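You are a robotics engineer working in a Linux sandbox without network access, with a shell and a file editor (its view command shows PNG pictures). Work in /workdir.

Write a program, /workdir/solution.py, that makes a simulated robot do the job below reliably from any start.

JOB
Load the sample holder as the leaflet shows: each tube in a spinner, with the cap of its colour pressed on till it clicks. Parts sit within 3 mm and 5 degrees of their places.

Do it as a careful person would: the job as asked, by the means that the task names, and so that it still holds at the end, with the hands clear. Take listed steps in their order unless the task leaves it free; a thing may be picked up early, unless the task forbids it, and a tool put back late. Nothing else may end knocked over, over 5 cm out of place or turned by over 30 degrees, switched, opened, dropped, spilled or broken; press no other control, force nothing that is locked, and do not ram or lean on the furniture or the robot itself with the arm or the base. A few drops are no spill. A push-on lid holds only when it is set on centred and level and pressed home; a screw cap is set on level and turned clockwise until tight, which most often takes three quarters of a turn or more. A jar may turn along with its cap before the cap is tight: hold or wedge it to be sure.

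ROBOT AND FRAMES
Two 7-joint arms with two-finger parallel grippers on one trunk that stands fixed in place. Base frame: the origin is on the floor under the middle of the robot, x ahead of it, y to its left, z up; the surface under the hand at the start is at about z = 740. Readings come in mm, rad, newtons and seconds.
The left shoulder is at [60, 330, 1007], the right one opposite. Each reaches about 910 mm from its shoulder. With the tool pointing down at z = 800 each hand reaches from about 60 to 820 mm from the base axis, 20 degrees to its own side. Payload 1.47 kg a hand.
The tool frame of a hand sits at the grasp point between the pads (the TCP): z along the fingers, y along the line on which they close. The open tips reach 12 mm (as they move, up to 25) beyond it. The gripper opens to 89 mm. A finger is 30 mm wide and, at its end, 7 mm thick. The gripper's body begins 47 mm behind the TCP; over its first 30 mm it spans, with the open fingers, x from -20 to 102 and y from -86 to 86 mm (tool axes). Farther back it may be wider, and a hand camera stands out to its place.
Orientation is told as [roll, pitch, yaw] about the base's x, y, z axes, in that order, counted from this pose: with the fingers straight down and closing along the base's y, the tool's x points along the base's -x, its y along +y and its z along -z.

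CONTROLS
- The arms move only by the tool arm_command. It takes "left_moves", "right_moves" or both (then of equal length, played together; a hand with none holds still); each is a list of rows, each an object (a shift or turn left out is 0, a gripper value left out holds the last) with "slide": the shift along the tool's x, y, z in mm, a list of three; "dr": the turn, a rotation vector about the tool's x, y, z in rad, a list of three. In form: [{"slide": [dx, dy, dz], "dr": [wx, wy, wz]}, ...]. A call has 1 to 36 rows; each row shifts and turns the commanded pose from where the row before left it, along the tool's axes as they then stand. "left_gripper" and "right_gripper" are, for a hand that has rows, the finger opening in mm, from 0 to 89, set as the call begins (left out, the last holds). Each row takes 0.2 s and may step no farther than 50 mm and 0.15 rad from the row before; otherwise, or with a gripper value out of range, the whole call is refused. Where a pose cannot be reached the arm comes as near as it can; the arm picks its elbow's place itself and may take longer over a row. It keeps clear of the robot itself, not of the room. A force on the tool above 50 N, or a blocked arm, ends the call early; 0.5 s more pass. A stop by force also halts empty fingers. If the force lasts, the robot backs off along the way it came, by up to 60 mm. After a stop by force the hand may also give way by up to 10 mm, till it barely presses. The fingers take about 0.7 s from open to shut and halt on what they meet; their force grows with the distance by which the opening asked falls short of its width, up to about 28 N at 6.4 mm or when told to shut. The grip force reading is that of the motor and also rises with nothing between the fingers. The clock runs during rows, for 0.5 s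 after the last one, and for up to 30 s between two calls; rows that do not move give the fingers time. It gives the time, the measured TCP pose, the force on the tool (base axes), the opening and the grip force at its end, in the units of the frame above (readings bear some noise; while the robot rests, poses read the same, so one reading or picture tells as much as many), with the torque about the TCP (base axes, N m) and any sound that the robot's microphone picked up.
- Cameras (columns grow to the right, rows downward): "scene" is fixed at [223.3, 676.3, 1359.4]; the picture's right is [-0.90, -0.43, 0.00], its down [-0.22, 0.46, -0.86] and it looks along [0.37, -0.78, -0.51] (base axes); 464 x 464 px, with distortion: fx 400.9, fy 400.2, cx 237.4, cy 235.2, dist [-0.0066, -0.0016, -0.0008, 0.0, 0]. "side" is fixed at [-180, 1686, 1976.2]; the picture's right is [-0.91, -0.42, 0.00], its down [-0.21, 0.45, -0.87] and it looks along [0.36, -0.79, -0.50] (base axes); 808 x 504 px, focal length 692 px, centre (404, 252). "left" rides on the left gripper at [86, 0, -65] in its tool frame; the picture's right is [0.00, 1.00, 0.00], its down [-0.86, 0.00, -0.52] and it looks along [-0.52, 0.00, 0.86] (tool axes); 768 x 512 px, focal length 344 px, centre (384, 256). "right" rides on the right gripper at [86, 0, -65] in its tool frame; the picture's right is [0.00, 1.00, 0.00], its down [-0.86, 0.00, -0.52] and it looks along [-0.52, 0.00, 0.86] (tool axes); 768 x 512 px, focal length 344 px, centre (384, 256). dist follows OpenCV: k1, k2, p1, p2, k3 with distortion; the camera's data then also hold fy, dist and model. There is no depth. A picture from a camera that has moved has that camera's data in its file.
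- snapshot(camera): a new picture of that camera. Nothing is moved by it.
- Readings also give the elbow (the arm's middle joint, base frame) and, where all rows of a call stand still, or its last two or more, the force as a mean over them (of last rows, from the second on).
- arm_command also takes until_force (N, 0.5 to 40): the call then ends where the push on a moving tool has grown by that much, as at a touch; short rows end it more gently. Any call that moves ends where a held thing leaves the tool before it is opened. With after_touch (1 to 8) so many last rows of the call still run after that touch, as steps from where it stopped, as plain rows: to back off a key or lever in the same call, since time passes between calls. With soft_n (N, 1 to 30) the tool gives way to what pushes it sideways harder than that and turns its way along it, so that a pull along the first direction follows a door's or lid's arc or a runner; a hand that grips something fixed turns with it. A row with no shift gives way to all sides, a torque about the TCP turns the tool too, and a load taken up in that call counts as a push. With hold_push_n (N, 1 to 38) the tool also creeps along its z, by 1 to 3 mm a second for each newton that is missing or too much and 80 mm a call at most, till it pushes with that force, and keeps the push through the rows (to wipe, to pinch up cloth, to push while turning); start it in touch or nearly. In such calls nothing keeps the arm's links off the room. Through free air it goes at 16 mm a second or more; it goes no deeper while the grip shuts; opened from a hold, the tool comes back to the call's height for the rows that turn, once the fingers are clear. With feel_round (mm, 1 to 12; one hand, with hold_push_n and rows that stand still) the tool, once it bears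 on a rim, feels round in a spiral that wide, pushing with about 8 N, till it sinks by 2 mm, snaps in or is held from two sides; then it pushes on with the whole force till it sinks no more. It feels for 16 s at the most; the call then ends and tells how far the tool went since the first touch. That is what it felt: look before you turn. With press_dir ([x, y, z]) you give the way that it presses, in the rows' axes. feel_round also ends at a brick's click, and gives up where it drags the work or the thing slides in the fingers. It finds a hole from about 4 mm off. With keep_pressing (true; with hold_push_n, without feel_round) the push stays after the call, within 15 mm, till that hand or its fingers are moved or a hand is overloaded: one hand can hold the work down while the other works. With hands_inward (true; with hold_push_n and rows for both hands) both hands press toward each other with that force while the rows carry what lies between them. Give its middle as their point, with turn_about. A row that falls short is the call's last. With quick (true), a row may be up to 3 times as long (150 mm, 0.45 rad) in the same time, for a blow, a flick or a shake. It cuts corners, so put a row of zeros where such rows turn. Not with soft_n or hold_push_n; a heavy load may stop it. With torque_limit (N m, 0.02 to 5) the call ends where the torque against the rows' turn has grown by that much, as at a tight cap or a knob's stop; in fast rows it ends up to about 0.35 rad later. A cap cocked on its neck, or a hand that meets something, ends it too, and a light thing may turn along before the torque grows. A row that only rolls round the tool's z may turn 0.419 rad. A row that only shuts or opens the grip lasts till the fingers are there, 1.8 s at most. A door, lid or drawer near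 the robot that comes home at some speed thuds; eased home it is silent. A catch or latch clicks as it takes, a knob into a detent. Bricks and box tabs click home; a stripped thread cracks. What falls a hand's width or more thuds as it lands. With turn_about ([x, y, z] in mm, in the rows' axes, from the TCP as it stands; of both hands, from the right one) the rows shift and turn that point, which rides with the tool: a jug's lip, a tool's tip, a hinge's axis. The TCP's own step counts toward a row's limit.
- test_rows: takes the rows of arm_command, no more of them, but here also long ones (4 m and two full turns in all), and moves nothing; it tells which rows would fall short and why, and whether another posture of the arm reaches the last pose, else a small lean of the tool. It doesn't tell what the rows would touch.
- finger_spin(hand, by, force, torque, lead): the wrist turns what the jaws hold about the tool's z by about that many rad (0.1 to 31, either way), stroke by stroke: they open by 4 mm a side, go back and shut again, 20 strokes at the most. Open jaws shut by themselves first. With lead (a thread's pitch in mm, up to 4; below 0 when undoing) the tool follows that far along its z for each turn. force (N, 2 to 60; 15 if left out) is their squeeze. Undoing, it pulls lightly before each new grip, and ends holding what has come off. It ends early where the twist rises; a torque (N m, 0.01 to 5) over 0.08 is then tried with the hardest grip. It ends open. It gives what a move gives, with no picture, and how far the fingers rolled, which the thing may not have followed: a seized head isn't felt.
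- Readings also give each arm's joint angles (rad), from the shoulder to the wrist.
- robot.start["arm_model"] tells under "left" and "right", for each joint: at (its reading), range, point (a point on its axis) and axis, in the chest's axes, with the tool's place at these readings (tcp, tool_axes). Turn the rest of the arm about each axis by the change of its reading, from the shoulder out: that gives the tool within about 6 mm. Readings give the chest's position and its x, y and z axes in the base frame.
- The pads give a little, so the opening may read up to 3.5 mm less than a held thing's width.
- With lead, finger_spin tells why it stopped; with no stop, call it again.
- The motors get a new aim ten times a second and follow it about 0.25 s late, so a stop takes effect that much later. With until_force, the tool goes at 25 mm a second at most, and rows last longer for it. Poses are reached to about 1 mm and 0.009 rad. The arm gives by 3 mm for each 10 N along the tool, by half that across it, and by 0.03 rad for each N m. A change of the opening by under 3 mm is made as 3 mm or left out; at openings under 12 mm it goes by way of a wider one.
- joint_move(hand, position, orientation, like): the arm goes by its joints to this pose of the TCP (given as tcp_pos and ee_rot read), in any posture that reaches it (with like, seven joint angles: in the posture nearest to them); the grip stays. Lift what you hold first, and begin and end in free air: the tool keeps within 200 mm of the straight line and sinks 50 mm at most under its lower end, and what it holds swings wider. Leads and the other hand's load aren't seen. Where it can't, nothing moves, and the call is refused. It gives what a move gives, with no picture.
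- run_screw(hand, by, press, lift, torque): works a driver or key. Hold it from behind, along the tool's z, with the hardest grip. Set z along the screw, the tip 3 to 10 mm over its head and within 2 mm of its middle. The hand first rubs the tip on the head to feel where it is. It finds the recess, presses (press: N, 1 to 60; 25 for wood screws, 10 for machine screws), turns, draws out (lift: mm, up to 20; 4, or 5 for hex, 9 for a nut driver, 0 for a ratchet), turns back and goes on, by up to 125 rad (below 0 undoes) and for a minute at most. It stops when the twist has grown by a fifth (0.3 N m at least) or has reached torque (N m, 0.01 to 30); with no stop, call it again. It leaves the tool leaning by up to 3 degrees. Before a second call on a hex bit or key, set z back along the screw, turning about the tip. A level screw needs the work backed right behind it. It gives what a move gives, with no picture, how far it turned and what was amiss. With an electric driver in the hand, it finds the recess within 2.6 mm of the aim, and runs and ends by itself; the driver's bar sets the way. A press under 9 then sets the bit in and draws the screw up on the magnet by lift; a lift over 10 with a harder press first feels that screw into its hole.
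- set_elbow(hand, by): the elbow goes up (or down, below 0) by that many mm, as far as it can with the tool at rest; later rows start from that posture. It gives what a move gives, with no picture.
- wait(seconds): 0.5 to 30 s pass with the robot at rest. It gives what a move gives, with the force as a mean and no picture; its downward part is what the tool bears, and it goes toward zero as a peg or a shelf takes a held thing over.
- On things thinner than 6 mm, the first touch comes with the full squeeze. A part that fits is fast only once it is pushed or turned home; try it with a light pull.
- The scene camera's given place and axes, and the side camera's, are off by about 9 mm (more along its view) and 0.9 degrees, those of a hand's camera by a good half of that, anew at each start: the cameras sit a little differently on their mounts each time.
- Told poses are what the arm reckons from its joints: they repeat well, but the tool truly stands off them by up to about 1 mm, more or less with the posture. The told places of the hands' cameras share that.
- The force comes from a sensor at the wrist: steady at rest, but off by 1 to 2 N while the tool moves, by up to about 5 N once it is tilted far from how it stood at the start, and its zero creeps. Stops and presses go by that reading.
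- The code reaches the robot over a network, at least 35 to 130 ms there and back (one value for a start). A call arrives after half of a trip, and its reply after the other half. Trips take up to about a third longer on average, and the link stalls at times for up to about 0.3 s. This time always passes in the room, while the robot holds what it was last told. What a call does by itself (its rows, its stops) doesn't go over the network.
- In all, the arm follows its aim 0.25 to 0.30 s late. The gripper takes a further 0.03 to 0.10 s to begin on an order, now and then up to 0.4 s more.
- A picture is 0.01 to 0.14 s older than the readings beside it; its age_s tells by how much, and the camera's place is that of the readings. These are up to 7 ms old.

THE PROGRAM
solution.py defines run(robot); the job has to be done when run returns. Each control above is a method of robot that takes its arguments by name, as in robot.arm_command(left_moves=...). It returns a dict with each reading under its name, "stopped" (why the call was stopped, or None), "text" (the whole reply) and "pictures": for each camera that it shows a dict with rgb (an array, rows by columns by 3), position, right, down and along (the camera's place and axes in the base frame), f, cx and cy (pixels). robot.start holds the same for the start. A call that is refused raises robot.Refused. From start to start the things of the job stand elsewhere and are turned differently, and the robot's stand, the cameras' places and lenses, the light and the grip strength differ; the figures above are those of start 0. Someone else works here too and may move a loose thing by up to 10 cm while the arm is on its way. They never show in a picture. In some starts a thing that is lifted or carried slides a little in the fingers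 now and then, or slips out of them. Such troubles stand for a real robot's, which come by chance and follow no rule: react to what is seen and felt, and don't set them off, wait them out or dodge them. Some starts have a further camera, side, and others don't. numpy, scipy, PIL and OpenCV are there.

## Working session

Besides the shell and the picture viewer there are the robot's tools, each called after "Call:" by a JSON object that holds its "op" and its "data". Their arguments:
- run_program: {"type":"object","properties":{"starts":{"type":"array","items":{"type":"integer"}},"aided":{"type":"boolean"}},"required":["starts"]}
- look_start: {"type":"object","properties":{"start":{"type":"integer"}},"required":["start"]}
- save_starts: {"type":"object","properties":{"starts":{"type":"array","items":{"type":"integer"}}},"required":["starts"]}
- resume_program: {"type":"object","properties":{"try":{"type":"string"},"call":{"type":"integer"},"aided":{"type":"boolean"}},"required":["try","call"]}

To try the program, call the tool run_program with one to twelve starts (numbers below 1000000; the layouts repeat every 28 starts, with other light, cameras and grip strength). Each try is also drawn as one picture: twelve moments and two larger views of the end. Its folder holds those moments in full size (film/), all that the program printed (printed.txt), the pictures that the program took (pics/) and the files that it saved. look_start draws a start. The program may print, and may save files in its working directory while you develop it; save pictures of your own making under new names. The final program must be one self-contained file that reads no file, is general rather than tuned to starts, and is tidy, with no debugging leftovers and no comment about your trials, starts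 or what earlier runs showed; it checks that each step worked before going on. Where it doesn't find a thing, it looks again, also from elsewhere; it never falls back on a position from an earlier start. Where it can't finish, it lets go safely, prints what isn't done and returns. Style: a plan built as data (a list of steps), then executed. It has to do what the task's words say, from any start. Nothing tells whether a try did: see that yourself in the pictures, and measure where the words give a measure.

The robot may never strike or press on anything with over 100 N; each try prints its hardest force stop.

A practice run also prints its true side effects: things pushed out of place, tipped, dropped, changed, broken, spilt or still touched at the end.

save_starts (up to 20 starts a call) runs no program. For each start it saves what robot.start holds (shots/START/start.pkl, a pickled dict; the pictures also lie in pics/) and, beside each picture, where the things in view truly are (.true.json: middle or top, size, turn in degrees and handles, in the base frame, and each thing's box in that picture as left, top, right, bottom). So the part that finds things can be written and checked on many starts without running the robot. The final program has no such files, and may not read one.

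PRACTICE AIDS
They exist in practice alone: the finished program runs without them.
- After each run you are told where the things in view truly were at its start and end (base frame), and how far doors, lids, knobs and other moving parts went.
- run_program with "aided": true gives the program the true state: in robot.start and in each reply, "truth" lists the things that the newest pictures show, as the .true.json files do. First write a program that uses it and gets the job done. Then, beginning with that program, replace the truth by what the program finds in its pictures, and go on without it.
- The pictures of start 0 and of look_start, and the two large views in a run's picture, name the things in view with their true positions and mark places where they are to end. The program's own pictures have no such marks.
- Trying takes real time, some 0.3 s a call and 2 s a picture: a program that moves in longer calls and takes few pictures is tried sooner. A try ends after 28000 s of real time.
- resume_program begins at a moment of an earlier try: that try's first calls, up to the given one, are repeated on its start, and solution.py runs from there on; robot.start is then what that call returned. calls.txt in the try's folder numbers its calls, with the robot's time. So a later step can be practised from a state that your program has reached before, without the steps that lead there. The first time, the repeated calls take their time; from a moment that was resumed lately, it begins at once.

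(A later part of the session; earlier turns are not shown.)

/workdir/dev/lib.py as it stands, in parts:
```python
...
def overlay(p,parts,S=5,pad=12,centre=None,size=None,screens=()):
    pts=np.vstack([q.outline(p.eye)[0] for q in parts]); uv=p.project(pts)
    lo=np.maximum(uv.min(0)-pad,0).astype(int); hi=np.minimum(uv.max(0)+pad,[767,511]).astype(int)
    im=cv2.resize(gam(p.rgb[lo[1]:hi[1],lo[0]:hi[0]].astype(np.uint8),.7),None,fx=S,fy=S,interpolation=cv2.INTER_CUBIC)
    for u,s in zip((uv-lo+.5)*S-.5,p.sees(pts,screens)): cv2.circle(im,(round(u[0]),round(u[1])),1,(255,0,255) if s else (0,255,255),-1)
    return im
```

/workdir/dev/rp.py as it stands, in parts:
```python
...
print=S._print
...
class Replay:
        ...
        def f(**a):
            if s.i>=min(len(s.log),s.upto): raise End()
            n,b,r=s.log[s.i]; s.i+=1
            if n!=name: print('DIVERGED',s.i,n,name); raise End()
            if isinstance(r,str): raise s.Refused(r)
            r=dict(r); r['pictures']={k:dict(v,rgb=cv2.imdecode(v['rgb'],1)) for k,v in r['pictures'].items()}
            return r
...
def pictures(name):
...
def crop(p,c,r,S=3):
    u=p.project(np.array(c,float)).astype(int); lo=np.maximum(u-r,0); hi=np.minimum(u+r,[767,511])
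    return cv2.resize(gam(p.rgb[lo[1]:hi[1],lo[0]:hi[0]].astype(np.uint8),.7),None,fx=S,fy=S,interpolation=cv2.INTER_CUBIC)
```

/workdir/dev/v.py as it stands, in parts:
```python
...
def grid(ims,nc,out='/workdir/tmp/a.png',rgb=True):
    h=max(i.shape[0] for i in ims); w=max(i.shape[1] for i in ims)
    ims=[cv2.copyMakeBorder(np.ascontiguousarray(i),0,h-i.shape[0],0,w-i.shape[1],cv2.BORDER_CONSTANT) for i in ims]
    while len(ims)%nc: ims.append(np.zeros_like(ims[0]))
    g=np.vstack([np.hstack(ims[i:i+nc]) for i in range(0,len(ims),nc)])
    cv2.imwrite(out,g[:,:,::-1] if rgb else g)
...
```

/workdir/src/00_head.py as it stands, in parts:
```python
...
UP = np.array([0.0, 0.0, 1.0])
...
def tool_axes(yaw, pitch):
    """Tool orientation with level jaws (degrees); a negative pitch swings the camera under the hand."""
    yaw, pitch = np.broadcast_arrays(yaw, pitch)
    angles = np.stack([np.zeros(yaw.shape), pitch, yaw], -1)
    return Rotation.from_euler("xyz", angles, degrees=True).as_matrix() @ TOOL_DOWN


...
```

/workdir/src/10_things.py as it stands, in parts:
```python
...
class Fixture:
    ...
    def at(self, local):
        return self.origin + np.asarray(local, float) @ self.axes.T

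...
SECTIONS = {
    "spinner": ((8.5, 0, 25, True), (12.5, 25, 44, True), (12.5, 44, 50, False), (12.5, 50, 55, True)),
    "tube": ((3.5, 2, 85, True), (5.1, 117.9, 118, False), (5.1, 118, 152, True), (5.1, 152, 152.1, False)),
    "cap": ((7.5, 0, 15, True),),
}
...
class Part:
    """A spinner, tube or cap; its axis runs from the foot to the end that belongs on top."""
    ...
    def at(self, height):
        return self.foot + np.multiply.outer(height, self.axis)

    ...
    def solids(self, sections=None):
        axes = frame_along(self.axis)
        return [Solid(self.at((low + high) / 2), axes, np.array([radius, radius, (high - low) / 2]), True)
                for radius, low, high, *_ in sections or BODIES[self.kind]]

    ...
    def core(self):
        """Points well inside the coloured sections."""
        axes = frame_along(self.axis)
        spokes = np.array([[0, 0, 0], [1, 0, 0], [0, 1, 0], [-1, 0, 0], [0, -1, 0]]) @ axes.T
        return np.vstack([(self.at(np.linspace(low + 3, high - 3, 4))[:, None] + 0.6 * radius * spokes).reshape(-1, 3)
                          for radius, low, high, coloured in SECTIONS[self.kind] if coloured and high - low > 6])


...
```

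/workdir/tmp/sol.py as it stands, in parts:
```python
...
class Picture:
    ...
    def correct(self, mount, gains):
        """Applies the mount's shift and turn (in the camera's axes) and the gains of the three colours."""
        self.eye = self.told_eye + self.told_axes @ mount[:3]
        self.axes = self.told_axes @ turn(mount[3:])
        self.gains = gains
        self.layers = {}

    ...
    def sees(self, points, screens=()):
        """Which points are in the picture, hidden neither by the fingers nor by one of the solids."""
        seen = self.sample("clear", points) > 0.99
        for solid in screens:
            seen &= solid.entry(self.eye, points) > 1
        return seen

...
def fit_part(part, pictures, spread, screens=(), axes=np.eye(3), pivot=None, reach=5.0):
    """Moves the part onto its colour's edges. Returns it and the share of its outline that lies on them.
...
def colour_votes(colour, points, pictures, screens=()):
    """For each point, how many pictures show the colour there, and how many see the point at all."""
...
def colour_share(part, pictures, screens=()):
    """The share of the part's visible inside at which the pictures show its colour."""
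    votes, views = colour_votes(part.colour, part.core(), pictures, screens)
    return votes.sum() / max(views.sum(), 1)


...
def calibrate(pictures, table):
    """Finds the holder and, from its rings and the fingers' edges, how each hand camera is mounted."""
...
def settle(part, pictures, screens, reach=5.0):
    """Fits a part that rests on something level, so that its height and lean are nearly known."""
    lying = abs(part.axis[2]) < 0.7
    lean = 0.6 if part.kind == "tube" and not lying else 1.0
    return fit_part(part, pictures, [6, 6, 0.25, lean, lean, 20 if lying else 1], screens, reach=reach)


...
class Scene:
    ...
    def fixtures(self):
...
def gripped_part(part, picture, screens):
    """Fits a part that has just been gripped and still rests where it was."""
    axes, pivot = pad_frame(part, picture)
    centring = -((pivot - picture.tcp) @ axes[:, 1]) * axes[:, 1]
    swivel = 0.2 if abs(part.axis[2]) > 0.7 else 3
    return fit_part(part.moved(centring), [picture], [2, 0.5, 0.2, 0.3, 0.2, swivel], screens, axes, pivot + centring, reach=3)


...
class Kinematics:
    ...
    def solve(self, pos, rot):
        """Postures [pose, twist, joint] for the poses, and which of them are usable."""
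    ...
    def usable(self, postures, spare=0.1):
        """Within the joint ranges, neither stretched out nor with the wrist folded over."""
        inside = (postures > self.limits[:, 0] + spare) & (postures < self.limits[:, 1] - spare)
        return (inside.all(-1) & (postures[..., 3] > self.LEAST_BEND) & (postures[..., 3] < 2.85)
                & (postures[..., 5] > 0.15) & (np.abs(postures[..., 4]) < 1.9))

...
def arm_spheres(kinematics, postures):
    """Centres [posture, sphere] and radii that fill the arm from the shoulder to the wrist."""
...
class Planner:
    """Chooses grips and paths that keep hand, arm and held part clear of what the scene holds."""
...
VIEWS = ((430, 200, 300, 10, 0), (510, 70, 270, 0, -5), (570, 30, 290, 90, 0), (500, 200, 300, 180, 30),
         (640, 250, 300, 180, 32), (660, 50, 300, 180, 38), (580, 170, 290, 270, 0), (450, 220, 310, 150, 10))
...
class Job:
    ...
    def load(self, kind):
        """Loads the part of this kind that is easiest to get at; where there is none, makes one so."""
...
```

```bash
cd /workdir; sed -n '/TAKE red cap/,$p' runs/015_start1/log.txt | cut -c1-200 | head -120
```

```text
 223 TAKE red cap [ 508. -175.  747.] t1 l 0.6 w15 y-75 p-15 -> y-45 p-15
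 228   settle [ 0.73 -0.02 -0.05] m0.95 err [-0.1  1.1  0.3] tt 0
 230   feel 59 4.0N False pos [ 507.9 -172.5  770.6] F [ 0.  -0.4 -0.2] gap 22.8
 232   grip [-0.86 -0.01 -0.04] t0.5 m0.79 err [-1.   1.1 -0.7] tt 0
 236   held [-1.13  0.76  0.68] dt13.2 t13.2 m0.79 err [-1.6  1.5 -0. ] tt 0
 236   aim 0 [ 0.69 -0.88  0.  ]
 239   feel 14 4.0N True foot z 12.7 F [ 0.2 -0.1  0.1] gap 14.7
 245   feel 12 4.0N True foot z 12.7 F [ 0.1 -0.3 -0.2] gap 14.7
 251   feel 13 4.0N True foot z 7.0 F [ 0.1 -0.3  0.2] gap 14.7
 254   feel 13 4.0N True foot z 7.0 F [ 0.  -0.1  0.7] gap 14.7
 258   feel 12 4.0N True foot z 12.8 F [ 0.7 -0.4  0.4] gap 14.7
 261   feel 13 4.0N True foot z 12.7 F [ 0.3 -0.1  0.4] gap 14.7
 267   feel 12 4.0N True foot z 6.6 F [-0.1 -0.4  0.1] gap 14.7
 267 PRINT load cap 1 of 4: the red cap did not go into slot 1
 271   held [ 0.14 -0.12  0.21] dt0.0 t13.3 m0.75 err [-0.9  2.8  0.6] tt 0
 272   feel 51 4.0N False foot z -169.6 F [0.  0.1 0.1] gap 14.7
 273   feel 8 4.0N False foot z -177.6 F [-0.3 -0.4  0.1] gap 14.7
 314 SURVEY loaded [('s0', -1.0), ('t0', -0.8), ('s1', -1.1), ('t1', -0.8), ('s2', -1.0), ('t2', -1.0), ('s3', -1.1), ('t3', -0.6)] loose ['rc508,-176', 'yc535,-327', 'bc599,-66', 'gc617,-217']
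 314 TAKE red cap [ 508. -176.  747.] t0 l 0.8 w15 y-75 p-15 -> y-45 p-15
 319   settle [ 0.59 -0.33 -0.04] m0.96 err [-0.5  0.4  0.2] tt 0
 321   feel 60 4.0N False pos [ 507.2 -173.6  770.4] F [-0.2 -0.4 -0.8] gap 22.8
 323   grip [-1.22  0.41 -0.04] t0.2 m0.75 err [-0.8  0.8 -0.8] tt 0
 327   held [-1.19  0.68  0.42] dt13.3 t13.1 m0.78 err [-2.7  2.1  0.2] tt 0
 327   aim 0 [ 0.62 -0.61  0.  ]
 332   feel 13 4.0N True foot z 12.2 F [-0.3 -0.8 -0.4] gap 14.7
 338   feel 13 4.0N True foot z 12.3 F [ 0.  -0.5  0. ] gap 14.7
 341   feel 13 4.0N True foot z 6.5 F [ 0.1 -0.7  0.6] gap 14.7
 342   feel 20 16N True foot z 6.5 F [-0.8 -0.5  0.3] gap 14.7
 343    ! arm_command snap None
 343   feel 28 24N False foot z -4.7 F [ 0.2 -1.  16.4] gap 14.7
 346   seated [2.67 2.34 1.78] t0.1 err [-5.2  4.2  1.8] tt 4
 346 TAKE yellow cap [ 535. -327.  747.] t0 r 1.2 w15 y-180 p-25 -> y60 p-25
 353   settle [-0.67 -0.38 -0.05] m0.95 err [-1.5  0.7  0.2] tt 0
 355   feel 60 4.0N False pos [ 539.9 -326.8  769.8] F [-0.6 -0.1  0.1] gap 23.2
 357   grip [ 0.43  0.84 -0.05] t0.4 m0.80 err [-1.1  0.6 -0.9] tt 0
 362   held [-0.69  0.25 -0.34] dt0.0 t0.6 m0.73 err [-0.1  0.5 -0.6] tt 0
 362   aim 1 [-0.42  0.45  0.  ]
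 368   feel 12 4.0N False foot z 3.3 F [-0.7  0.4 -0.1] gap 14.7
 369    ! arm_command snap None
 369   feel 20 16N False foot z -0.5 F [-1.3  0.1 15.2] gap 14.7
 372   seated [ 0.61  0.65 -0.27] t0.0 err [-0.3  1.5 -0.3] tt 0
 372 TAKE blue cap [599. -66. 747.] t1 r 0.7 w15 y-45 p-15 -> y0 p-15
 377   settle [ 0.45 -0.39 -0.04] m0.96 err [-0.5  0.7  0.1] tt 0
 379   feel 60 4.0N False pos [596.3 -64.4 769.9] F [-0.2  0.7  0. ] gap 23.2
 381   grip [-0.55 -0.11 -0.04] t0.8 m0.67 err [-1.1  0.6 -0.9] tt 0
 385   held [0.09 0.79 0.04] dt0.0 t0.9 m0.67 err [-1.2  1.3 -0.5] tt 0
 385   aim 2 [0.46 0.31 0.  ]
 388   feel 13 4.0N False foot z 1.4 F [-0.6  0.7  0.1] gap 14.7
 389    ! arm_command snap stopped in row 14 (right hand): the force on the tool changed by as much as was asked; the commanded pose now lies on the row's line, as far along as the tool got
 389   feel 20 16N True foot z 0.0 F [-0.6  0.8  0.8] gap 14.7
 392   seated [ 0.87  0.23 -0.55] t0.2 err [-0.1  1.1 -1.6] tt 0
 392 TAKE green cap [ 617. -217.  759.] t0 r 2.0 w15 y120 p-15 -> y75 p-15
 397   settle [-0.12  0.25 -0.05] m0.94 err [-1.2  1.3  0.1] tt 0
 399   feel 60 4.0N False pos [ 617.8 -219.   782.4] F [-0.6  0.1  0.2] gap 22.8
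 401   grip [ 0.02 -0.47 -0.01] t0.3 m0.78 err [-1.2  0.9 -0.9] tt 1
 405   held [-0.45  0.11 -0.11] dt0.0 t0.4 m0.76 err [ 0.2  1.6 -0.8] tt 1
 405   aim 3 [0.44 0.31 0.  ]
 410   feel 12 4.0N False foot z 3.3 F [-0.6  0.2  0.1] gap 14.7
 411    ! arm_command snap stopped in row 14 (right hand): the force on the tool changed by as much as was asked; the commanded pose now lies on the row's line, as far along as the tool got
 411   feel 20 16N True foot z -0.3 F [-0.6  0.1  0.7] gap 14.7
 414   seated [ 0.4   0.77 -0.47] t0.2 err [-0.5  1.6 -0.5] tt 0
 453 SURVEY loaded [('s0', -0.2), ('t0', -0.2), ('c0', -0.8), ('s1', -0.8), ('t1', -0.5), ('c1', -0.5), ('s2', -0.8), ('t2', -0.7), ('c2', -0.7), ('s3', -1.1), ('t3', -0.6), ('c3', -0.8)] loose []
 453 PRINT done
```

```bash
cd /workdir/dev && python3 - <<'E'
from rp import *
for n in (2,6,4):
    st,log=pickle.load(open(f'/workdir/runs/015_start{n}/rec.pkl','rb'))
    print(n,st['right_tcp_pos'],st['right_joint angles'],st['right_elbow'])
    for nm,a,r in log[:13]:
        if nm=='joint_move' and a['hand']=='right': print('  ',np.array(a['position']),np.array(a['like']),r['right_tcp_pos'],r['right_joint angles'],r['right_elbow'],r['time_s'],(r['stopped'] or '')[20:70])
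E
```

```text
2 [430.5, -169.0, 1034.4] [0.749, -0.265, -0.3, 2.108, -0.08, 1.288, -2.66] [50.1, -361.0, 1303.2]
   [ 300. -330. 1060.] [ 0.   -0.83  0.    2.44 -0.    1.53 -2.62] [419.3, -194.8, 1040.8] [0.545, -0.328, -0.168, 2.155, -0.037, 1.309, -2.691] [26.0, -361.0, 1301.1] 4.2 : the arm was blocked (forearm on something outsid
   [ 300. -330. 1060.] [ 0.   -0.83  0.    2.44 -0.    1.53 -2.62] [402.4, -227.0, 1048.5] [0.349, -0.415, -0.059, 2.211, 0.0, 1.342, -2.712] [-5.0, -357.1, 1296.1] 6.8 : the arm was blocked; the commanded pose is now t
   [ 300. -330. 1060.] [ 0.   -0.83  0.    2.44 -0.    1.53 -2.62] [299.9, -330.0, 1060.2] [0.01, -0.834, -0.009, 2.443, -0.003, 1.531, -2.615] [-122.2, -332.0, 1242.9] 8.8 
   [ 430. -200. 1040.] [ 0.34 -0.29  0.    2.13 -0.    1.3  -2.63] [429.8, -199.6, 1039.9] [0.349, -0.291, -0.007, 2.129, -0.005, 1.307, -2.627] [28.9, -341.9, 1303.0] 11.8 
   [ 510.  -70. 1010.] [ 0.54  0.08  0.    1.83 -0.05  1.15 -2.58] [509.7, -70.6, 1010.3] [0.44, 0.082, 0.105, 1.838, -0.058, 1.148, -2.571] [125.9, -292.9, 1295.0] 13.9 
   [ 570.  -30. 1030.] [ 0.53  0.41  0.    1.32 -0.    1.41 -1.04] [569.9, -30.7, 1030.0] [0.532, 0.41, -0.003, 1.319, 0.005, 1.414, -1.04] [202.1, -245.9, 1255.0] 16.5 
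6 [433.9, -163.2, 1033.2] [0.86, -0.257, -0.393, 2.096, -0.101, 1.286, -2.63] [58.1, -363.9, 1303.1]
   [ 300. -330. 1060.] [-0.   -0.83  0.    2.44  0.    1.53 -2.62] [426.8, -164.0, 1036.4] [0.853, -0.276, -0.382, 2.105, -0.098, 1.299, -2.601] [53.0, -368.2, 1301.9] 3.6 : the arm was blocked (forearm on something outsid
   [ 300. -330. 1060.] [-0.   -0.83  0.    2.44  0.    1.53 -2.62] [422.7, -160.2, 1037.0] [0.853, -0.279, -0.372, 2.105, -0.089, 1.307, -2.576] [51.9, -367.9, 1302.1] 6.3 : the arm was blocked (forearm on something outsid
   [ 300. -330. 1060.] [-0.   -0.83  0.    2.44  0.    1.53 -2.62] [418.7, -170.2, 1038.8] [0.719, -0.295, -0.269, 2.122, -0.065, 1.314, -2.597] [41.9, -364.9, 1302.0] 9.0 : the arm was blocked (forearm on something outsid
   [ 300. -330. 1060.] [-0.   -0.83  0.    2.44  0.    1.53 -2.62] [413.3, -183.6, 1041.9] [0.579, -0.323, -0.169, 2.147, -0.035, 1.325, -2.623] [27.9, -361.0, 1301.0] 11.7 : the arm was blocked (forearm on something outsid
   [ 300. -330. 1060.] [-0.   -0.83  0.    2.44  0.    1.53 -2.62] [373.1, -253.9, 1053.6] [0.269, -0.525, -0.04, 2.276, 0.01, 1.403, -2.648] [-36.9, -359.0, 1287.2] 14.9 : the arm was blocked (forearm on something outsid
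   [ 300. -330. 1060.] [-0.   -0.83  0.    2.44  0.    1.53 -2.62] [299.5, -330.2, 1059.7] [0.014, -0.836, -0.01, 2.445, -0.005, 1.531, -2.613] [-122.2, -333.0, 1241.9] 17.0 
4 [445.2, -126.0, 1060.0] [0.787, -0.155, -0.276, 1.934, -0.042, 1.356, -2.618] [74.0, -336.9, 1304.0]
   [ 300. -330. 1060.] [-0.   -0.83  0.    2.44 -0.    1.53 -2.62] [405.8, -219.1, 1074.2] [0.393, -0.387, -0.087, 2.114, 0.005, 1.421, -2.651] [4.0, -357.9, 1297.9] 8.9 : the arm was blocked (forearm on something outsid
   [ 300. -330. 1060.] [-0.   -0.83  0.    2.44 -0.    1.53 -2.62] [300.7, -329.7, 1059.6] [0.016, -0.833, -0.009, 2.443, -0.007, 1.527, -2.613] [-121.1, -332.9, 1242.9] 11.8 
   [ 430. -200. 1040.] [ 0.34 -0.29  0.    2.13 -0.    1.3  -2.63] [430.3, -199.7, 1040.0] [0.342, -0.288, -0.002, 2.126, -0.003, 1.311, -2.625] [29.0, -341.0, 1303.0] 15.8 
   [ 510.  -70. 1010.] [ 0.54  0.08  0.    1.84 -0.05  1.15 -2.58] [510.2, -69.7, 1009.7] [0.438, 0.086, 0.112, 1.836, -0.065, 1.147, -2.571] [127.1, -291.8, 1295.2] 17.3 
   [ 570.  -30. 1030.] [ 0.53  0.41  0.    1.32 -0.    1.41 -1.04] [570.4, -30.1, 1030.1] [0.531, 0.414, 0.0, 1.314, 0.0, 1.415, -1.042] [202.9, -246.0, 1254.0] 19.9 
   [ 500. -200. 1040.] [ 0.34 -0.41  0.    2.42 -0.28  0.65  0.52] [499.9, -199.8, 1039.8] [0.347, -0.407, -0.005, 2.419, -0.283, 0.649, 0.522] [-3.0, -352.9, 1297.1] 22.7 
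```

```bash
cd /workdir && for n in 2 6 4; do echo == $n; grep -E "TAKE|STAGE|PRINT|held|seated|search" runs/015_start$n/log.txt | grep -v "find the holder" | awk '/TAKE/{printf "\n%s", $0; next} /held/{printf " | %s", substr($0,index($0,"dt"),16); next} /search/{printf " | S"; next} /seated/{printf " | %s", substr($0,15,26); next} {printf "\n%s",$0}' | cut -c1-170; echo; done; sed -n '/TAKE red cap/,/seated/p' runs/015_start6/log.txt | cut -c1-120
```

```text
== 2

  42 TAKE spinner [505.  17. 767.] t0 l 0.3 w25 y150 p-15 -> y-150 p-15 | dt0.1 t1.5 m0.75 |   61    ! arm_co | S | [-0.21  0.6  -0.71] t0.2 e
  65 TAKE spinner [528. -97. 767.] t0 l 0.3 w25 y-165 p-15 -> y-135 p-15 | dt0.0 t1.0 m0.74 | [ 0.28 -0.21 -1.28] t0.4 e
  87 TAKE spinner [563. -52. 767.] t0 l 0.3 w25 y-165 p-15 -> y-120 p-15 | dt0.1 t1.0 m0.79 | [-0.36  0.07 -0.87] t0.4 e
 106 TAKE spinner [ 581. -298.  767.] t0 r 0.4 w25 y-165 p-15 -> y-75 p-15 | dt0.2 t0.6 m0.84 | [ 0.09  0.03 -0.4 ] t0.4 e
 130 TAKE green tube [590. 272. 841.] t0 l 0.8 w10 y135 p-25 -> y15 p-25 | dt0.5 t0.4 m0.84 | [ 0.2   0.42 -0.14] t0.1 e
 154 TAKE red tube [641. 277. 840.] t0 l 0.3 w10 y-30 p-15 -> y-45 p-15 | dt0.0 t0.5 m0.83 | [-0.22  0.22 -0.08] t0.3 e
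 178 TAKE blue tube [693. 281. 840.] t0 l 0.3 w10 y-30 p-15 -> y-60 p-15 | dt0.2 t0.5 m0.89 | [0.01 0.49 0.05] t0.2 err 
 197 PRINT load tube 4 of 4: no tube that the hands can reach is in view
 236 PRINT load tube 4 of 4: no tube that the hands can reach is in view
 272 TAKE yellow tube [538. 267. 841.] t0 l 0.5 w10 y-180 p-15 -> y-90 p-15 | dt0.1 t0.3 m0.77 | [-0.19  0.42  0.17] t0.1 e
 292 TAKE blue cap [ 496. -272.  747.] t0 r 0.9 w15 y-165 p-15 -> y-15 p-15 | dt13.3 t13.5 m0. | [ 0.43  0.25 -0.92] t0.2 e
 324 TAKE red cap [560.  81. 747.] t0 l 0.6 w15 y30 p0 -> y75 p-0 | dt13.5 t13.7 m0. | [-0.17 -0.19 -1.56] t0.1 e
 350 TAKE green cap [ 664. -249.  759.] t0 r 1.9 w15 y-120 p-15 -> y-45 p-15 | dt0.5 t0.6 m0.90 | [ 0.54 -0.37 -0.96] t0.2 e
 374 TAKE yellow cap [737. -29. 747.] t1 r 2.4 w15 y60 p-15 -> y60 p-14 | dt0.0 t0.4 m0.90 | None
 398 PRINT load cap 4 of 4: the yellow cap is not seen in slot 2
 437 PRINT done

== 6

  48 STAGE to [400.  30. 748.] t0
  48 TAKE yellow cap [696. -80. 747.] t0 r 1.7 w15 y150 p0 -> y-180 p0 | dt0.0 t0.5 m0.70
  66 TAKE spinner [ 508. -283.  766.] t1 r 0.8 w25 y-180 p-15 -> y60 p-15 | dt0.8 t0.7 m0.87 |   85    ! arm_co | S | [ 1.14 -0.45 -0.05] t0.1 e
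  89 TAKE spinner [550. -23. 766.] t0 l 0.4 w25 y150 p-15 -> y-135 p-15 | dt0.1 t1.2 m0.80 |  111    ! arm_co | S | [ 0.88 -0.18 -0.76] t0.2 e
 115 TAKE spinner [ 600. -298.  766.] t1 r 0.5 w25 y-165 p-15 -> y-45 p-14 | dt0.1 t1.0 m0.79 |  136    ! arm_co | S | [ 0.1  -0.62 -0.48] t0.4 e
 140 TAKE spinner [751.  69. 766.] t0 l 0.7 w25 y-60 p-25 -> y-75 p-25 | dt0.1 t1.4 m0.88 |  162    ! arm_co | S | [ 1.14  0.43 -1.62] t0.4 e
 166 TAKE yellow tube [494. 214. 841.] t0 l 0.6 w10 y165 p-15 -> y-90 p-15 | dt0.2 t0.4 m0.85 | [-0.14  0.28 -0.01] t0.0 e
 188 TAKE green tube [544. 229. 841.] t0 r 0.6 w10 y75 p-25 -> y45 p-25 | dt0.3 t0.7 m0.85 | [ 0.12  0.16 -0.05] t0.2 e
 216 TAKE red tube [593. 245. 841.] t0 l 0.5 w10 y165 p-15 -> y60 p-15 | dt0.1 t0.6 m0.82 | [0.39 0.18 0.77] t0.2 err 
 240 TAKE blue tube [643. 261. 841.] t1 l 0.3 w10 y15 p-15 -> y0 p-15 | dt0.1 t0.2 m0.86 | [0.16 0.43 1.68] t0.2 err 
 262 TAKE yellow cap [401.  30. 747.] t0 l 0.8 w15 y135 p-15 -> y60 p-15 | dt0.0 t0.4 m0.74 | [ 0.72  0.47 -0.54] t0.1 e
 283 TAKE green cap [ 439. -210.  747.] t1 l 0.8 w15 y-120 p-15 -> y-60 p-14 | dt0.0 t0.9 m0.74 | [ 1.57 -0.18 -1.49] t0.1 e
 303 TAKE blue cap [451. -79. 747.] t1 l 0.9 w15 y135 p-15 -> y30 p-14 | dt0.0 t0.4 m0.61 | [ 1.08 -0.03 -0.57] t0.2 e
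 326 TAKE red cap [ 737. -248.  747.] t0 r 1.4 w15 y-30 p-25 -> y15 p-25 | dt0.0 t0.7 m0.73 | [1.03 0.44 0.04] t0.1 err 
 388 PRINT done

== 4

  40 STAGE to [475. 135. 748.] t1
  40 TAKE yellow cap [712.  42. 748.] t1 l 3.6 w15 y165 p15 -> y-120 p15 | dt0.0 t0.7 m0.74
  58 TAKE spinner [ 489. -147.  768.] t1 l 0.3 w25 y-165 p-15 -> y-150 p-15 | dt0.6 t0.6 m0.86 |   74    ! arm_co | S | [ 0.57 -0.67 -0.57] t0.5 e
  78 TAKE spinner [697. 160. 769.] t0 l 0.4 w25 y-150 p0 -> y-150 p0 | dt0.0 t1.8 m0.69 | [ 0.47 -0.3   0.76] t0.8 e
 102 TAKE spinner [705. 104. 769.] t0 l 0.6 w25 y150 p0 -> y135 p-0 | dt0.1 t1.8 m0.69 | [-0.33 -0.37 -0.8 ] t0.7 e
 123 TAKE spinner [729. -15. 768.] t0 r 0.4 w25 y45 p-15 -> y60 p-15 | dt0.1 t1.7 m0.79 | [1.02 0.61 0.25] t0.4 err 
 147 TAKE yellow tube [555. 326. 841.] t0 l 0.5 w10 y-180 p-15 -> y-90 p-15 | dt0.7 t0.8 m0.90 | [-0.36  0.02  2.48] t0.1 e
 171 TAKE green tube [598. 298. 841.] t0 l 0.8 w10 y135 p-25 -> y15 p-25 | dt0.4 t0.1 m0.80 | [-0.02 -0.85 -0.56] t0.6 e
 191 TAKE red tube [642. 270. 841.] t0 l 0.3 w10 y-30 p-15 -> y-45 p-15 | dt0.1 t0.1 m0.78 | [-0.34 -0.45  2.34] t0.2 e
 214 TAKE blue tube [685. 242. 841.] t0 l 0.3 w10 y15 p-15 -> y0 p-15 | dt0.1 t0.2 m0.72 | [-0.28 -0.65  0.67] t0.6 e
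 235 TAKE yellow cap [476. 133. 747.] t0 r 0.8 w15 y135 p-15 -> y60 p-15 | dt12.9 t12.6 m0.
 289 PRINT load cap 1 of 4: the yellow cap did not go into slot 2 | dt0.0 t12.8 m0.7
 338 TAKE yellow cap [478. 136. 748.] t1 l 0.8 w15 y-90 p0 -> y-105 p-0 | dt8.4 t8.8 m0.68 | [ 2.07 -0.75  0.43] t0.2 e
 358 TAKE green cap [490.   1. 748.] t1 r 0.8 w15 y-120 p-15 -> y-45 p-15 | dt13.8 t14.2 m0. | [ 1.11  0.33 -0.8 ] t0.2 e
 388 TAKE blue cap [525.  24. 748.] t0 l 0.8 w15 y105 p-15 -> y30 p-15 | dt0.0 t0.6 m0.70 | [ 1.46 -1.87 -1.29] t0.2 e
 411 TAKE red cap [561. -21. 748.] t1 l 0.6 w15 y-0 p0 -> y15 p-1 | dt8.8 t9.3 m0.77 | None
 434 PRINT load cap 4 of 4: the red cap is not seen in slot 1
 472 PRINT done

 326 TAKE red cap [ 737. -248.  747.] t0 r 1.4 w15 y-30 p-25 -> y15 p-25
 332   settle [-0.15 -0.78 -0.06] m0.94 err [-1.2 -1.2 -0.3] tt 0
 334   feel 60 4.0N False pos [ 733.4 -246.   770.2] F [-0.4 -0.1 -0.1] gap 22.9
 336   grip [-1.22  1.63 -0.04] t0.3 m0.84 err [-2.4  0.4 -1.3] tt 0
 340   held [-0.01  0.21  0.06] dt0.0 t0.7 m0.73 err [-2.1 -2.3 -1.2] tt 0
 340   aim 0 [ 0.44 -1.32 -0.  ]
 346   feel 13 4.0N False foot z 1.4 F [-0.3 -0.1  0.1] gap 14.8
 347    ! arm_command snap None
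 347   feel 20 16N False foot z -0.6 F [-1.2 -0.8 15.5] gap 14.8
 350   seated [1.03 0.44 0.04] t0.1 err [-2.6 -1.6 -1. ] tt 1
```

```bash
cd /workdir/dev && cat > u2.py <<'E'
from rp import *
import re
D=[]
for run in ('015_start1','015_start2','015_start6','015_start4'):
    P,sc=pictures(run); L=open(f'/workdir/runs/{run}/log.txt').read().splitlines(); cur=None
    for l in L:
        m=re.match(r'\s*(\d+) TAKE (\w+)( tube| cap)? \[(.*?)\]',l)
        if m: kind=(m[3] or ' spinner')[1:]; col=m[2] if m[3] else 'tan'; mid=np.array(m[4].split(),float)
        m=re.match(r'\s*(\d+)   grip',l)
        if m:
            p=P[int(m[1])]; part=Part(kind,col,mid,UP); part.foot=np.array([*mid[:2],740. if mid[2]-part.length/2<746 else 752.])
            part,_=gripped_part(part,p,sc.fixtures()); D.append((part,p,sc.fixtures()))
pickle.dump(D,open('/workdir/tmp/gripA.pkl','wb'))
grid([overlay(p,[q],S=5,pad=14) for q,p,_ in D if q.kind=='cap'][:12],4)
E
python3 u2.py
```

```text
(no output)
```

View /workdir/tmp/a.png

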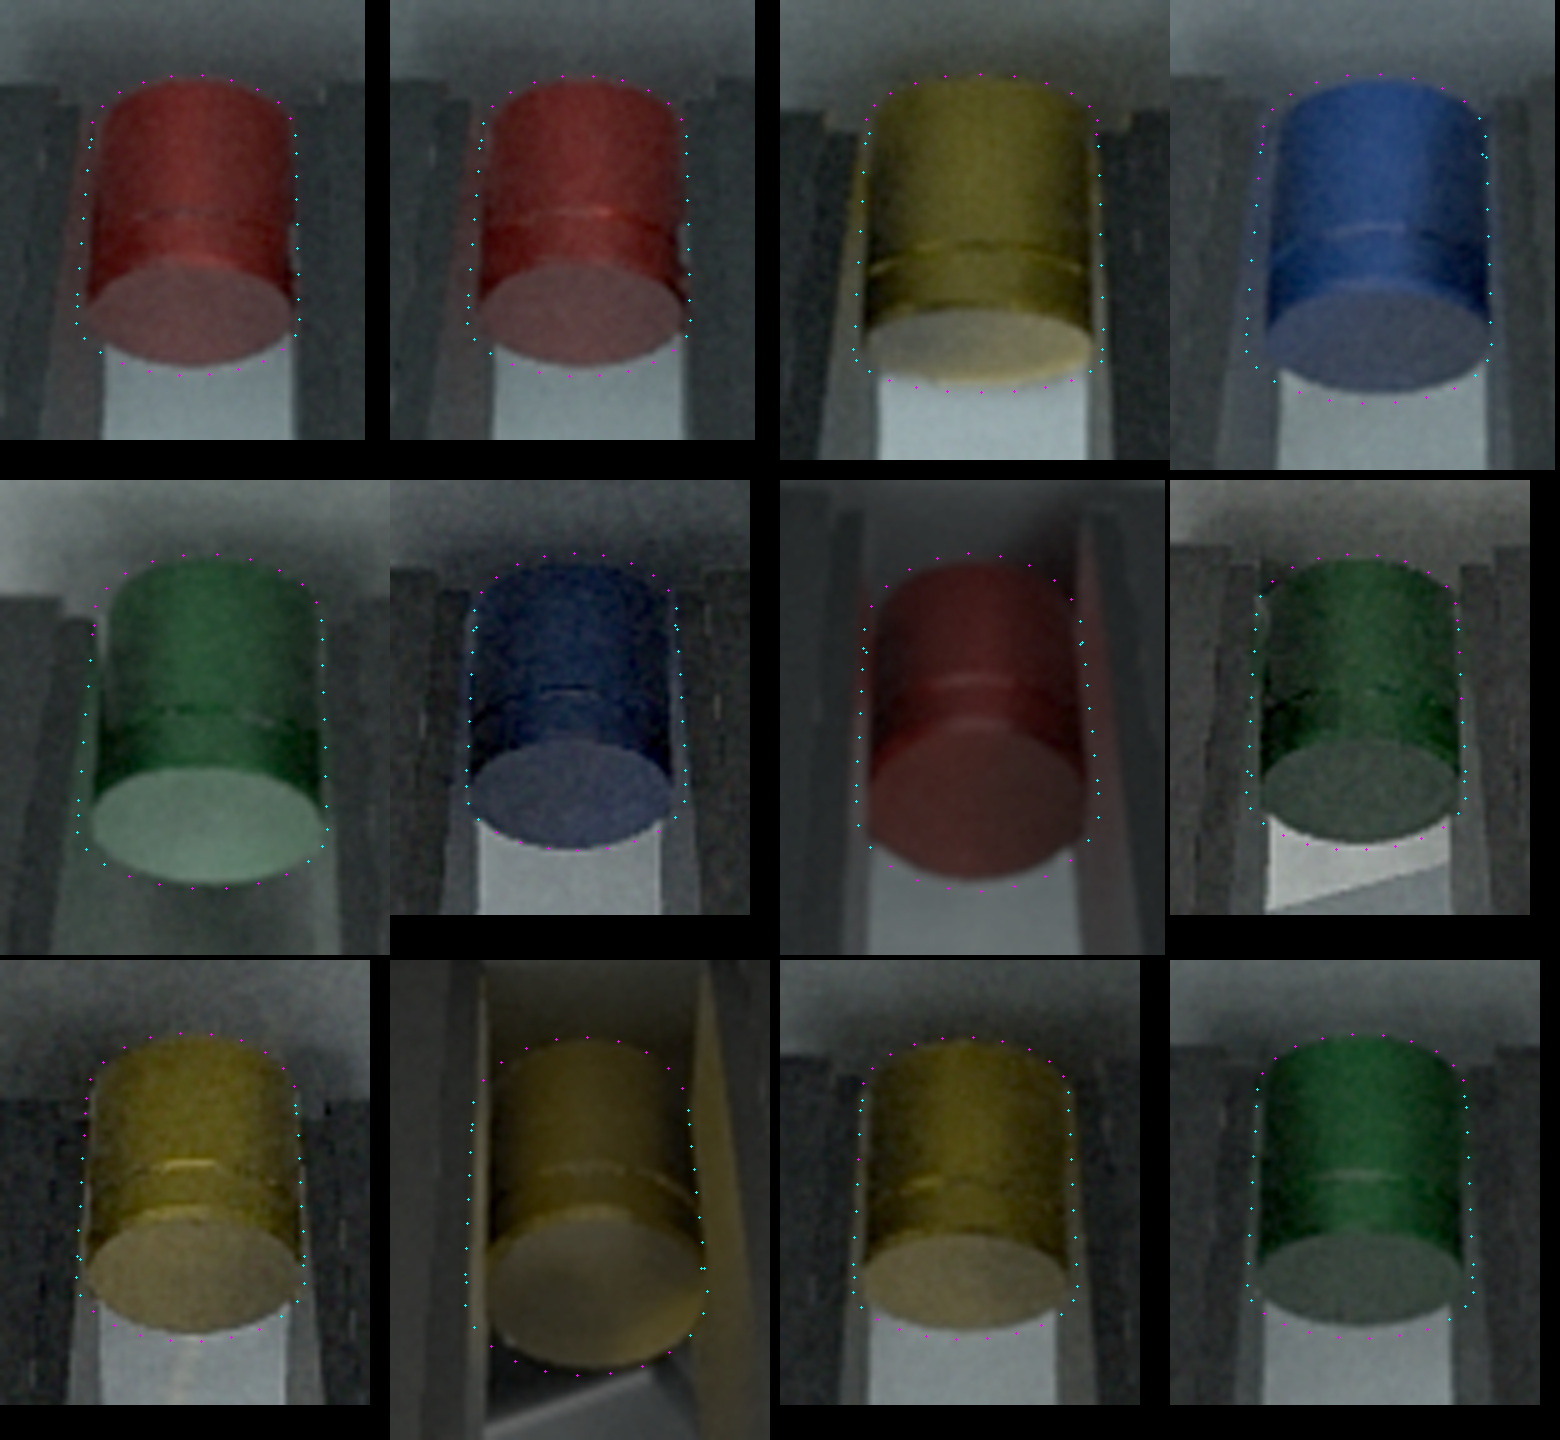

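```bash
cd /workdir/dev && cat > u3.py <<'E'
from rp import *
from scipy.optimize import minimize
D=pickle.load(open('/workdir/tmp/gripA.pkl','rb'))
def score(kind,sec):
    S.SECTIONS[kind]=sec
    r=[fit_part(Part(q.kind,q.colour,q.foot,UP),[p],[2,2,.2,.2,.2,.2],sc,reach=2) for q,p,sc in D if q.kind==kind][::2 if kind!='cap' else 1]
    return np.mean([m for _,m in r])
def opt(kind,f,x,steps=(0.5,0.25,0.12)):
    x=np.array(x,float); best=score(kind,f(x)); print(kind,x,best)
    for st in steps:
        for i in list(range(len(x)))*2:
            for s in (-st,st):
                while True:
                    y=x.copy(); y[i]+=s; v=score(kind,f(y))
                    if v>best+1e-3: x,best=y,v
                    else: break
        print(x,best)
k=sys.argv[1]
if k=='cap': opt('cap',lambda x:((x[0],x[1],x[2],True),),[7.5,0,15])
if k=='spinner': opt('spinner',lambda x:((x[0],x[1],x[2],True),(x[3],x[2],x[4],True),(x[3],x[4],x[5],False),(x[3],x[5],x[6],True)),[8.5,1.5,25,12.3,44,50,54.5])
if k=='tube': opt('tube',lambda x:((x[0],2,x[1],True),(x[2],x[3]-.1,x[3],False),(x[2],x[3],x[4],True),(x[2],x[4],x[4]+.1,False)),[3.5,85,5.1,118,152])
E
export OMP_NUM_THREADS=1; (python3 u3.py cap; python3 u3.py tube) & python3 u3.py spinner; wait
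cat > u4.py <<'E'
from rp import *
for n in range(28):
    st=pickle.load(open(f'/workdir/shots/{n}/start.pkl','rb')); PL=Planner(st); k=PL.kinematics['right']
    q0=np.array(st['right_joint angles'])
    def ey(a,b): 
        c,r=arm_spheres(k,np.linspace(a,b,30)); return (c[...,1]-r).min(1)
    o=[]
    for tw in (0,1,2):
        q1=k.solve(np.array([430,-200,1040.]),tool_axes(-10,0))[0][0,tw]; e=ey(q0,q1); o.append((e.min().round(),e[-1].round()))
    if n%3==0 or e[0]<-495: print(n,st['right_tcp_pos'],q0[:3],e[0].round(),np.array(o).ravel())
qs=[]
for tw in (0,1,2):
    Q=[k.solve(np.array([x,-y,740.+h]),tool_axes(-yaw,p))[0][0,tw] for x,y,h,yaw,p in VIEWS]+[PL.parked['right'].posture]
    print(tw,[int(ey(a,b).min()) for a,b in zip(Q,Q[1:]+Q[:1])],[int(ey(a,a).min()) for a in Q], k.usable(np.array(Q)))
E
python3 u4.py
```

```text
cap [ 7.5  0.  15. ] 0.7371315473556401
[ 8.  2. 15.] 0.8349374553036679
[ 8.  2. 15.] 0.8349374553036679
[ 8.  2. 15.] 0.8349374553036679
tube [  3.5  85.    5.1 118.  152. ] 0.9207022197931587
[  3.5  85.    5.1 118.  151.5] 0.9508340260842262
[  3.5   85.25   5.1  118.   151.25] 0.9553611481639215
[  3.5   85.25   5.1  117.88 151.25] 0.9568854760569516
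spinner [ 8.5  1.5 25.  12.3 44.  50.  54.5] 0.8339399124446066
[ 8.5  2.5 26.  12.8 44.5 50.  54.5] 0.8908180458791889
[ 8.25  2.5  26.5  12.8  44.75 50.   54.5 ] 0.8980643886759316
[ 8.25  2.5  26.5  12.8  44.75 50.   54.5 ] 0.8980643886759316
0 [423.1, -188.2, 1036.5] [ 0.6  -0.31 -0.2 ] -497.0 [-497. -480. -509. -509. -497. -449.]
1 [397.3, -237.0, 1088.4] [ 0.82 -0.48 -0.42] -546.0 [-546. -480. -546. -509. -546. -449.]
3 [414.4, -205.9, 1045.4] [ 0.36 -0.35 -0.02] -487.0 [-487. -480. -509. -509. -487. -449.]
6 [433.9, -163.2, 1033.2] [ 0.86 -0.26 -0.39] -497.0 [-497. -480. -509. -509. -497. -449.]
9 [421.9, -188.8, 1018.4] [ 1.42 -0.51 -0.87] -570.0 [-570. -480. -570. -509. -570. -449.]
12 [411.1, -212.9, 1071.7] [ 0.97 -0.44 -0.52] -544.0 [-544. -480. -544. -508. -544. -449.]
13 [427.7, -177.9, 1035.9] [ 1.43 -0.46 -0.86] -557.0 [-557. -480. -557. -509. -557. -449.]
14 [383.7, -258.7, 1111.5] [ 0.98 -0.59 -0.52] -577.0 [-577. -480. -577. -508. -577. -448.]
15 [445.5, -125.8, 1052.4] [ 0.79 -0.15 -0.28] -468.0 [-481. -480. -509. -509. -472. -449.]
16 [429.6, -172.2, 1055.0] [ 0.72 -0.27 -0.28] -495.0 [-495. -480. -509. -509. -495. -449.]
17 [351.6, -172.8, 1113.6] [ 1.11 -0.55 -0.43] -560.0 [-560. -480. -560. -509. -560. -449.]
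18 [397.4, -237.3, 1062.0] [ 0.76 -0.48 -0.38] -542.0 [-542. -480. -542. -508. -542. -449.]
20 [413.8, -207.3, 1068.6] [ 1.39 -0.57 -0.79] -581.0 [-581. -480. -581. -509. -581. -448.]
21 [403.4, -227.0, 1088.6] [ 1.36 -0.63 -0.76] -594.0 [-594. -480. -594. -509. -594. -449.]
22 [409.5, -215.4, 1042.4] [ 0.95 -0.45 -0.52] -547.0 [-547. -480. -547. -509. -547. -449.]
23 [412.2, -211.5, 1076.8] [ 1.38 -0.58 -0.79] -582.0 [-582. -480. -582. -509. -582. -449.]
24 [423.1, -186.4, 1067.1] [ 1.44 -0.5  -0.83] -564.0 [-564. -480. -564. -509. -564. -449.]
26 [415.4, -204.5, 1030.3] [ 0.47 -0.35 -0.11] -496.0 [-496. -480. -509. -509. -496. -449.]
27 [362.7, -147.5, 1100.1] [ 0.5  -0.41  0.03] -494.0 [-494. -480. -509. -509. -494. -449.]
0 [-479, -421, -490, -490, -464, -434, -485, -489, -490] [-479, -421, -377, -490, -464, -404, -434, -485, -473] [ True  True  True  True  True  True  True  True  True]
1 [-508, -414, -530, -530, -464, -418, -526, -530, -523] [-508, -414, -357, -530, -464, -386, -418, -526, -473] [ True  True  True  True  True  True  True  True  True]
2 [-449, -427, -449, -463, -463, -450, -454, -473, -473] [-448, -427, -395, -447, -463, -420, -450, -441, -473] [ True  True  True  True  True  True  True  True  True]
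```

```bash
cd /workdir && grep -h "SURVEY" runs/015_start2/log.txt | cut -c1-260; grep -h " ! " runs/015_start*/log.txt | cut -c8-190 | sort | uniq -c | sort -rn | head -8; cd dev; cat > u5.py <<'E'
from rp import *
P,sc=pictures('015_start2'); first=list(P.values())[:16]
t=Part('tube','yellow',np.array([538,267,752.]),UP)
print([ (p.hand[0],*[float(np.round(x.sum())) for x in colour_votes('yellow',t.core()[20:],[p],sc.solids())]) for p in first])
print(settle(t,first,sc.solids())[1],colour_share(t,first,sc.solids()))
grid([np.hstack([crop(p,t.at(135),40,2)]) for p in first if p.sees(t.at(135)[None])[0]],6)
for n in (1,2,6,4):
    P,sc=pictures(f'015_start{n}'); f=list(P.values())[:16]
    for p in f: p.correct(np.zeros(6),p.gains)
    m,H=calibrate(f,740); print(n,H.origin,m['left'],m['right'])
E
python3 u5.py
```

```text
  42 SURVEY loaded [] loose ['rt641,277', 'bt693,281', 'gt590,272', 'ts581,-298', 'ts528,-97', 'ts505,17', 'ts563,-52', 'rc560,81', 'yc736,-29', 'bc496,-272', 'gc665,-249']
 236 SURVEY loaded [('s0', -1.3), ('t0', -0.8), ('s1', -0.9), ('s2', -1.1), ('t2', -0.9), ('s3', -1.2), ('t3', -0.7)] loose ['rc560,81', 'yc736,-29', 'bc496,-272', 'gc665,-249']
 272 SURVEY loaded [('s0', -1.3), ('t0', -0.5), ('s1', -1.1), ('s2', -1.3), ('t2', -0.9), ('s3', -1.3), ('t3', -0.8)] loose ['yt538,267', 'rc560,81', 'yc737,-29', 'bc496,-272', 'gc664,-249']
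 437 SURVEY loaded [('s0', -0.9), ('t0', -0.7), ('c0', -0.8), ('s1', -1.1), ('t1', -0.5), ('c1', -0.5), ('s2', -1.2), ('t2', -0.9), ('c2', -0.8), ('s3', -1.2), ('t3', -0.8), ('c3', -0.9)] loose []
      7  ! joint_move None stopped (right hand): the arm was blocked (forearm on something outside); the commanded pose is now the measured one
      6  ! arm_command snap None
      4  ! arm_command snap stopped in row 14 (right hand): the force on the tool changed by as much as was asked; the commanded pose now lies on the row's line, as far along as the tool got
      4  ! arm_command None stopped in row 15 (left hand): it sank and bears again, or is held from two sides; the commanded pose is now the measured one
      3  ! arm_command snap stopped in row 14 (left hand): the force on the tool changed by as much as was asked; the commanded pose now lies on the row's line, as far along as the tool got
      2  ! arm_command snap stopped in row 12 (left hand): the force on the tool changed by as much as was asked; the commanded pose now lies on the row's line, as far along as the tool got
      2  ! arm_command None stopped in row 15 (right hand): it sank and bears again, or is held from two sides; the commanded pose is now the measured one
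      1  ! joint_move None stopped (right hand): the arm was blocked; the commanded pose is now the measured one
[('r', 0.0, 0.0), ('r', 0.0, 0.0), ('r', 0.0, 0.0), ('r', 0.0, 0.0), ('r', 0.0, 0.0), ('r', 0.0, 0.0), ('r', 4.0, 10.0), ('r', 0.0, 0.0), ('l', 16.0, 20.0), ('l', 16.0, 20.0), ('l', 16.0, 20.0), ('l', 7.0, 20.0), ('l', 14.0, 20.0), ('l', 0.0, 0.0), ('l', 5.0, 20.0), ('l', 10.0, 20.0)]
0.6902066595238178 0.5117432881825759
1 [694.09  -9.17 738.67] [ 5.08  1.99 -3.84 -0.   -0.01  0.01] [ 3.08  0.55  8.24 -0.01  0.   -0.  ]
2 [644.58  40.11 738.45] [-2.81  0.43  3.01  0.01 -0.    0.  ] [-0.02  4.91 -5.15  0.    0.   -0.  ]
6 [644.26  39.91 737.66] [-0.87 -5.81 -3.22 -0.    0.01 -0.01] [-4.3  -2.59  4.46  0.01  0.   -0.01]
4 [644.42  41.07 740.3 ] [-4.57  3.65 -5.41 -0.01  0.01 -0.01] [ 3.68 -0.92 -4.03 -0.01  0.01 -0.  ]
```

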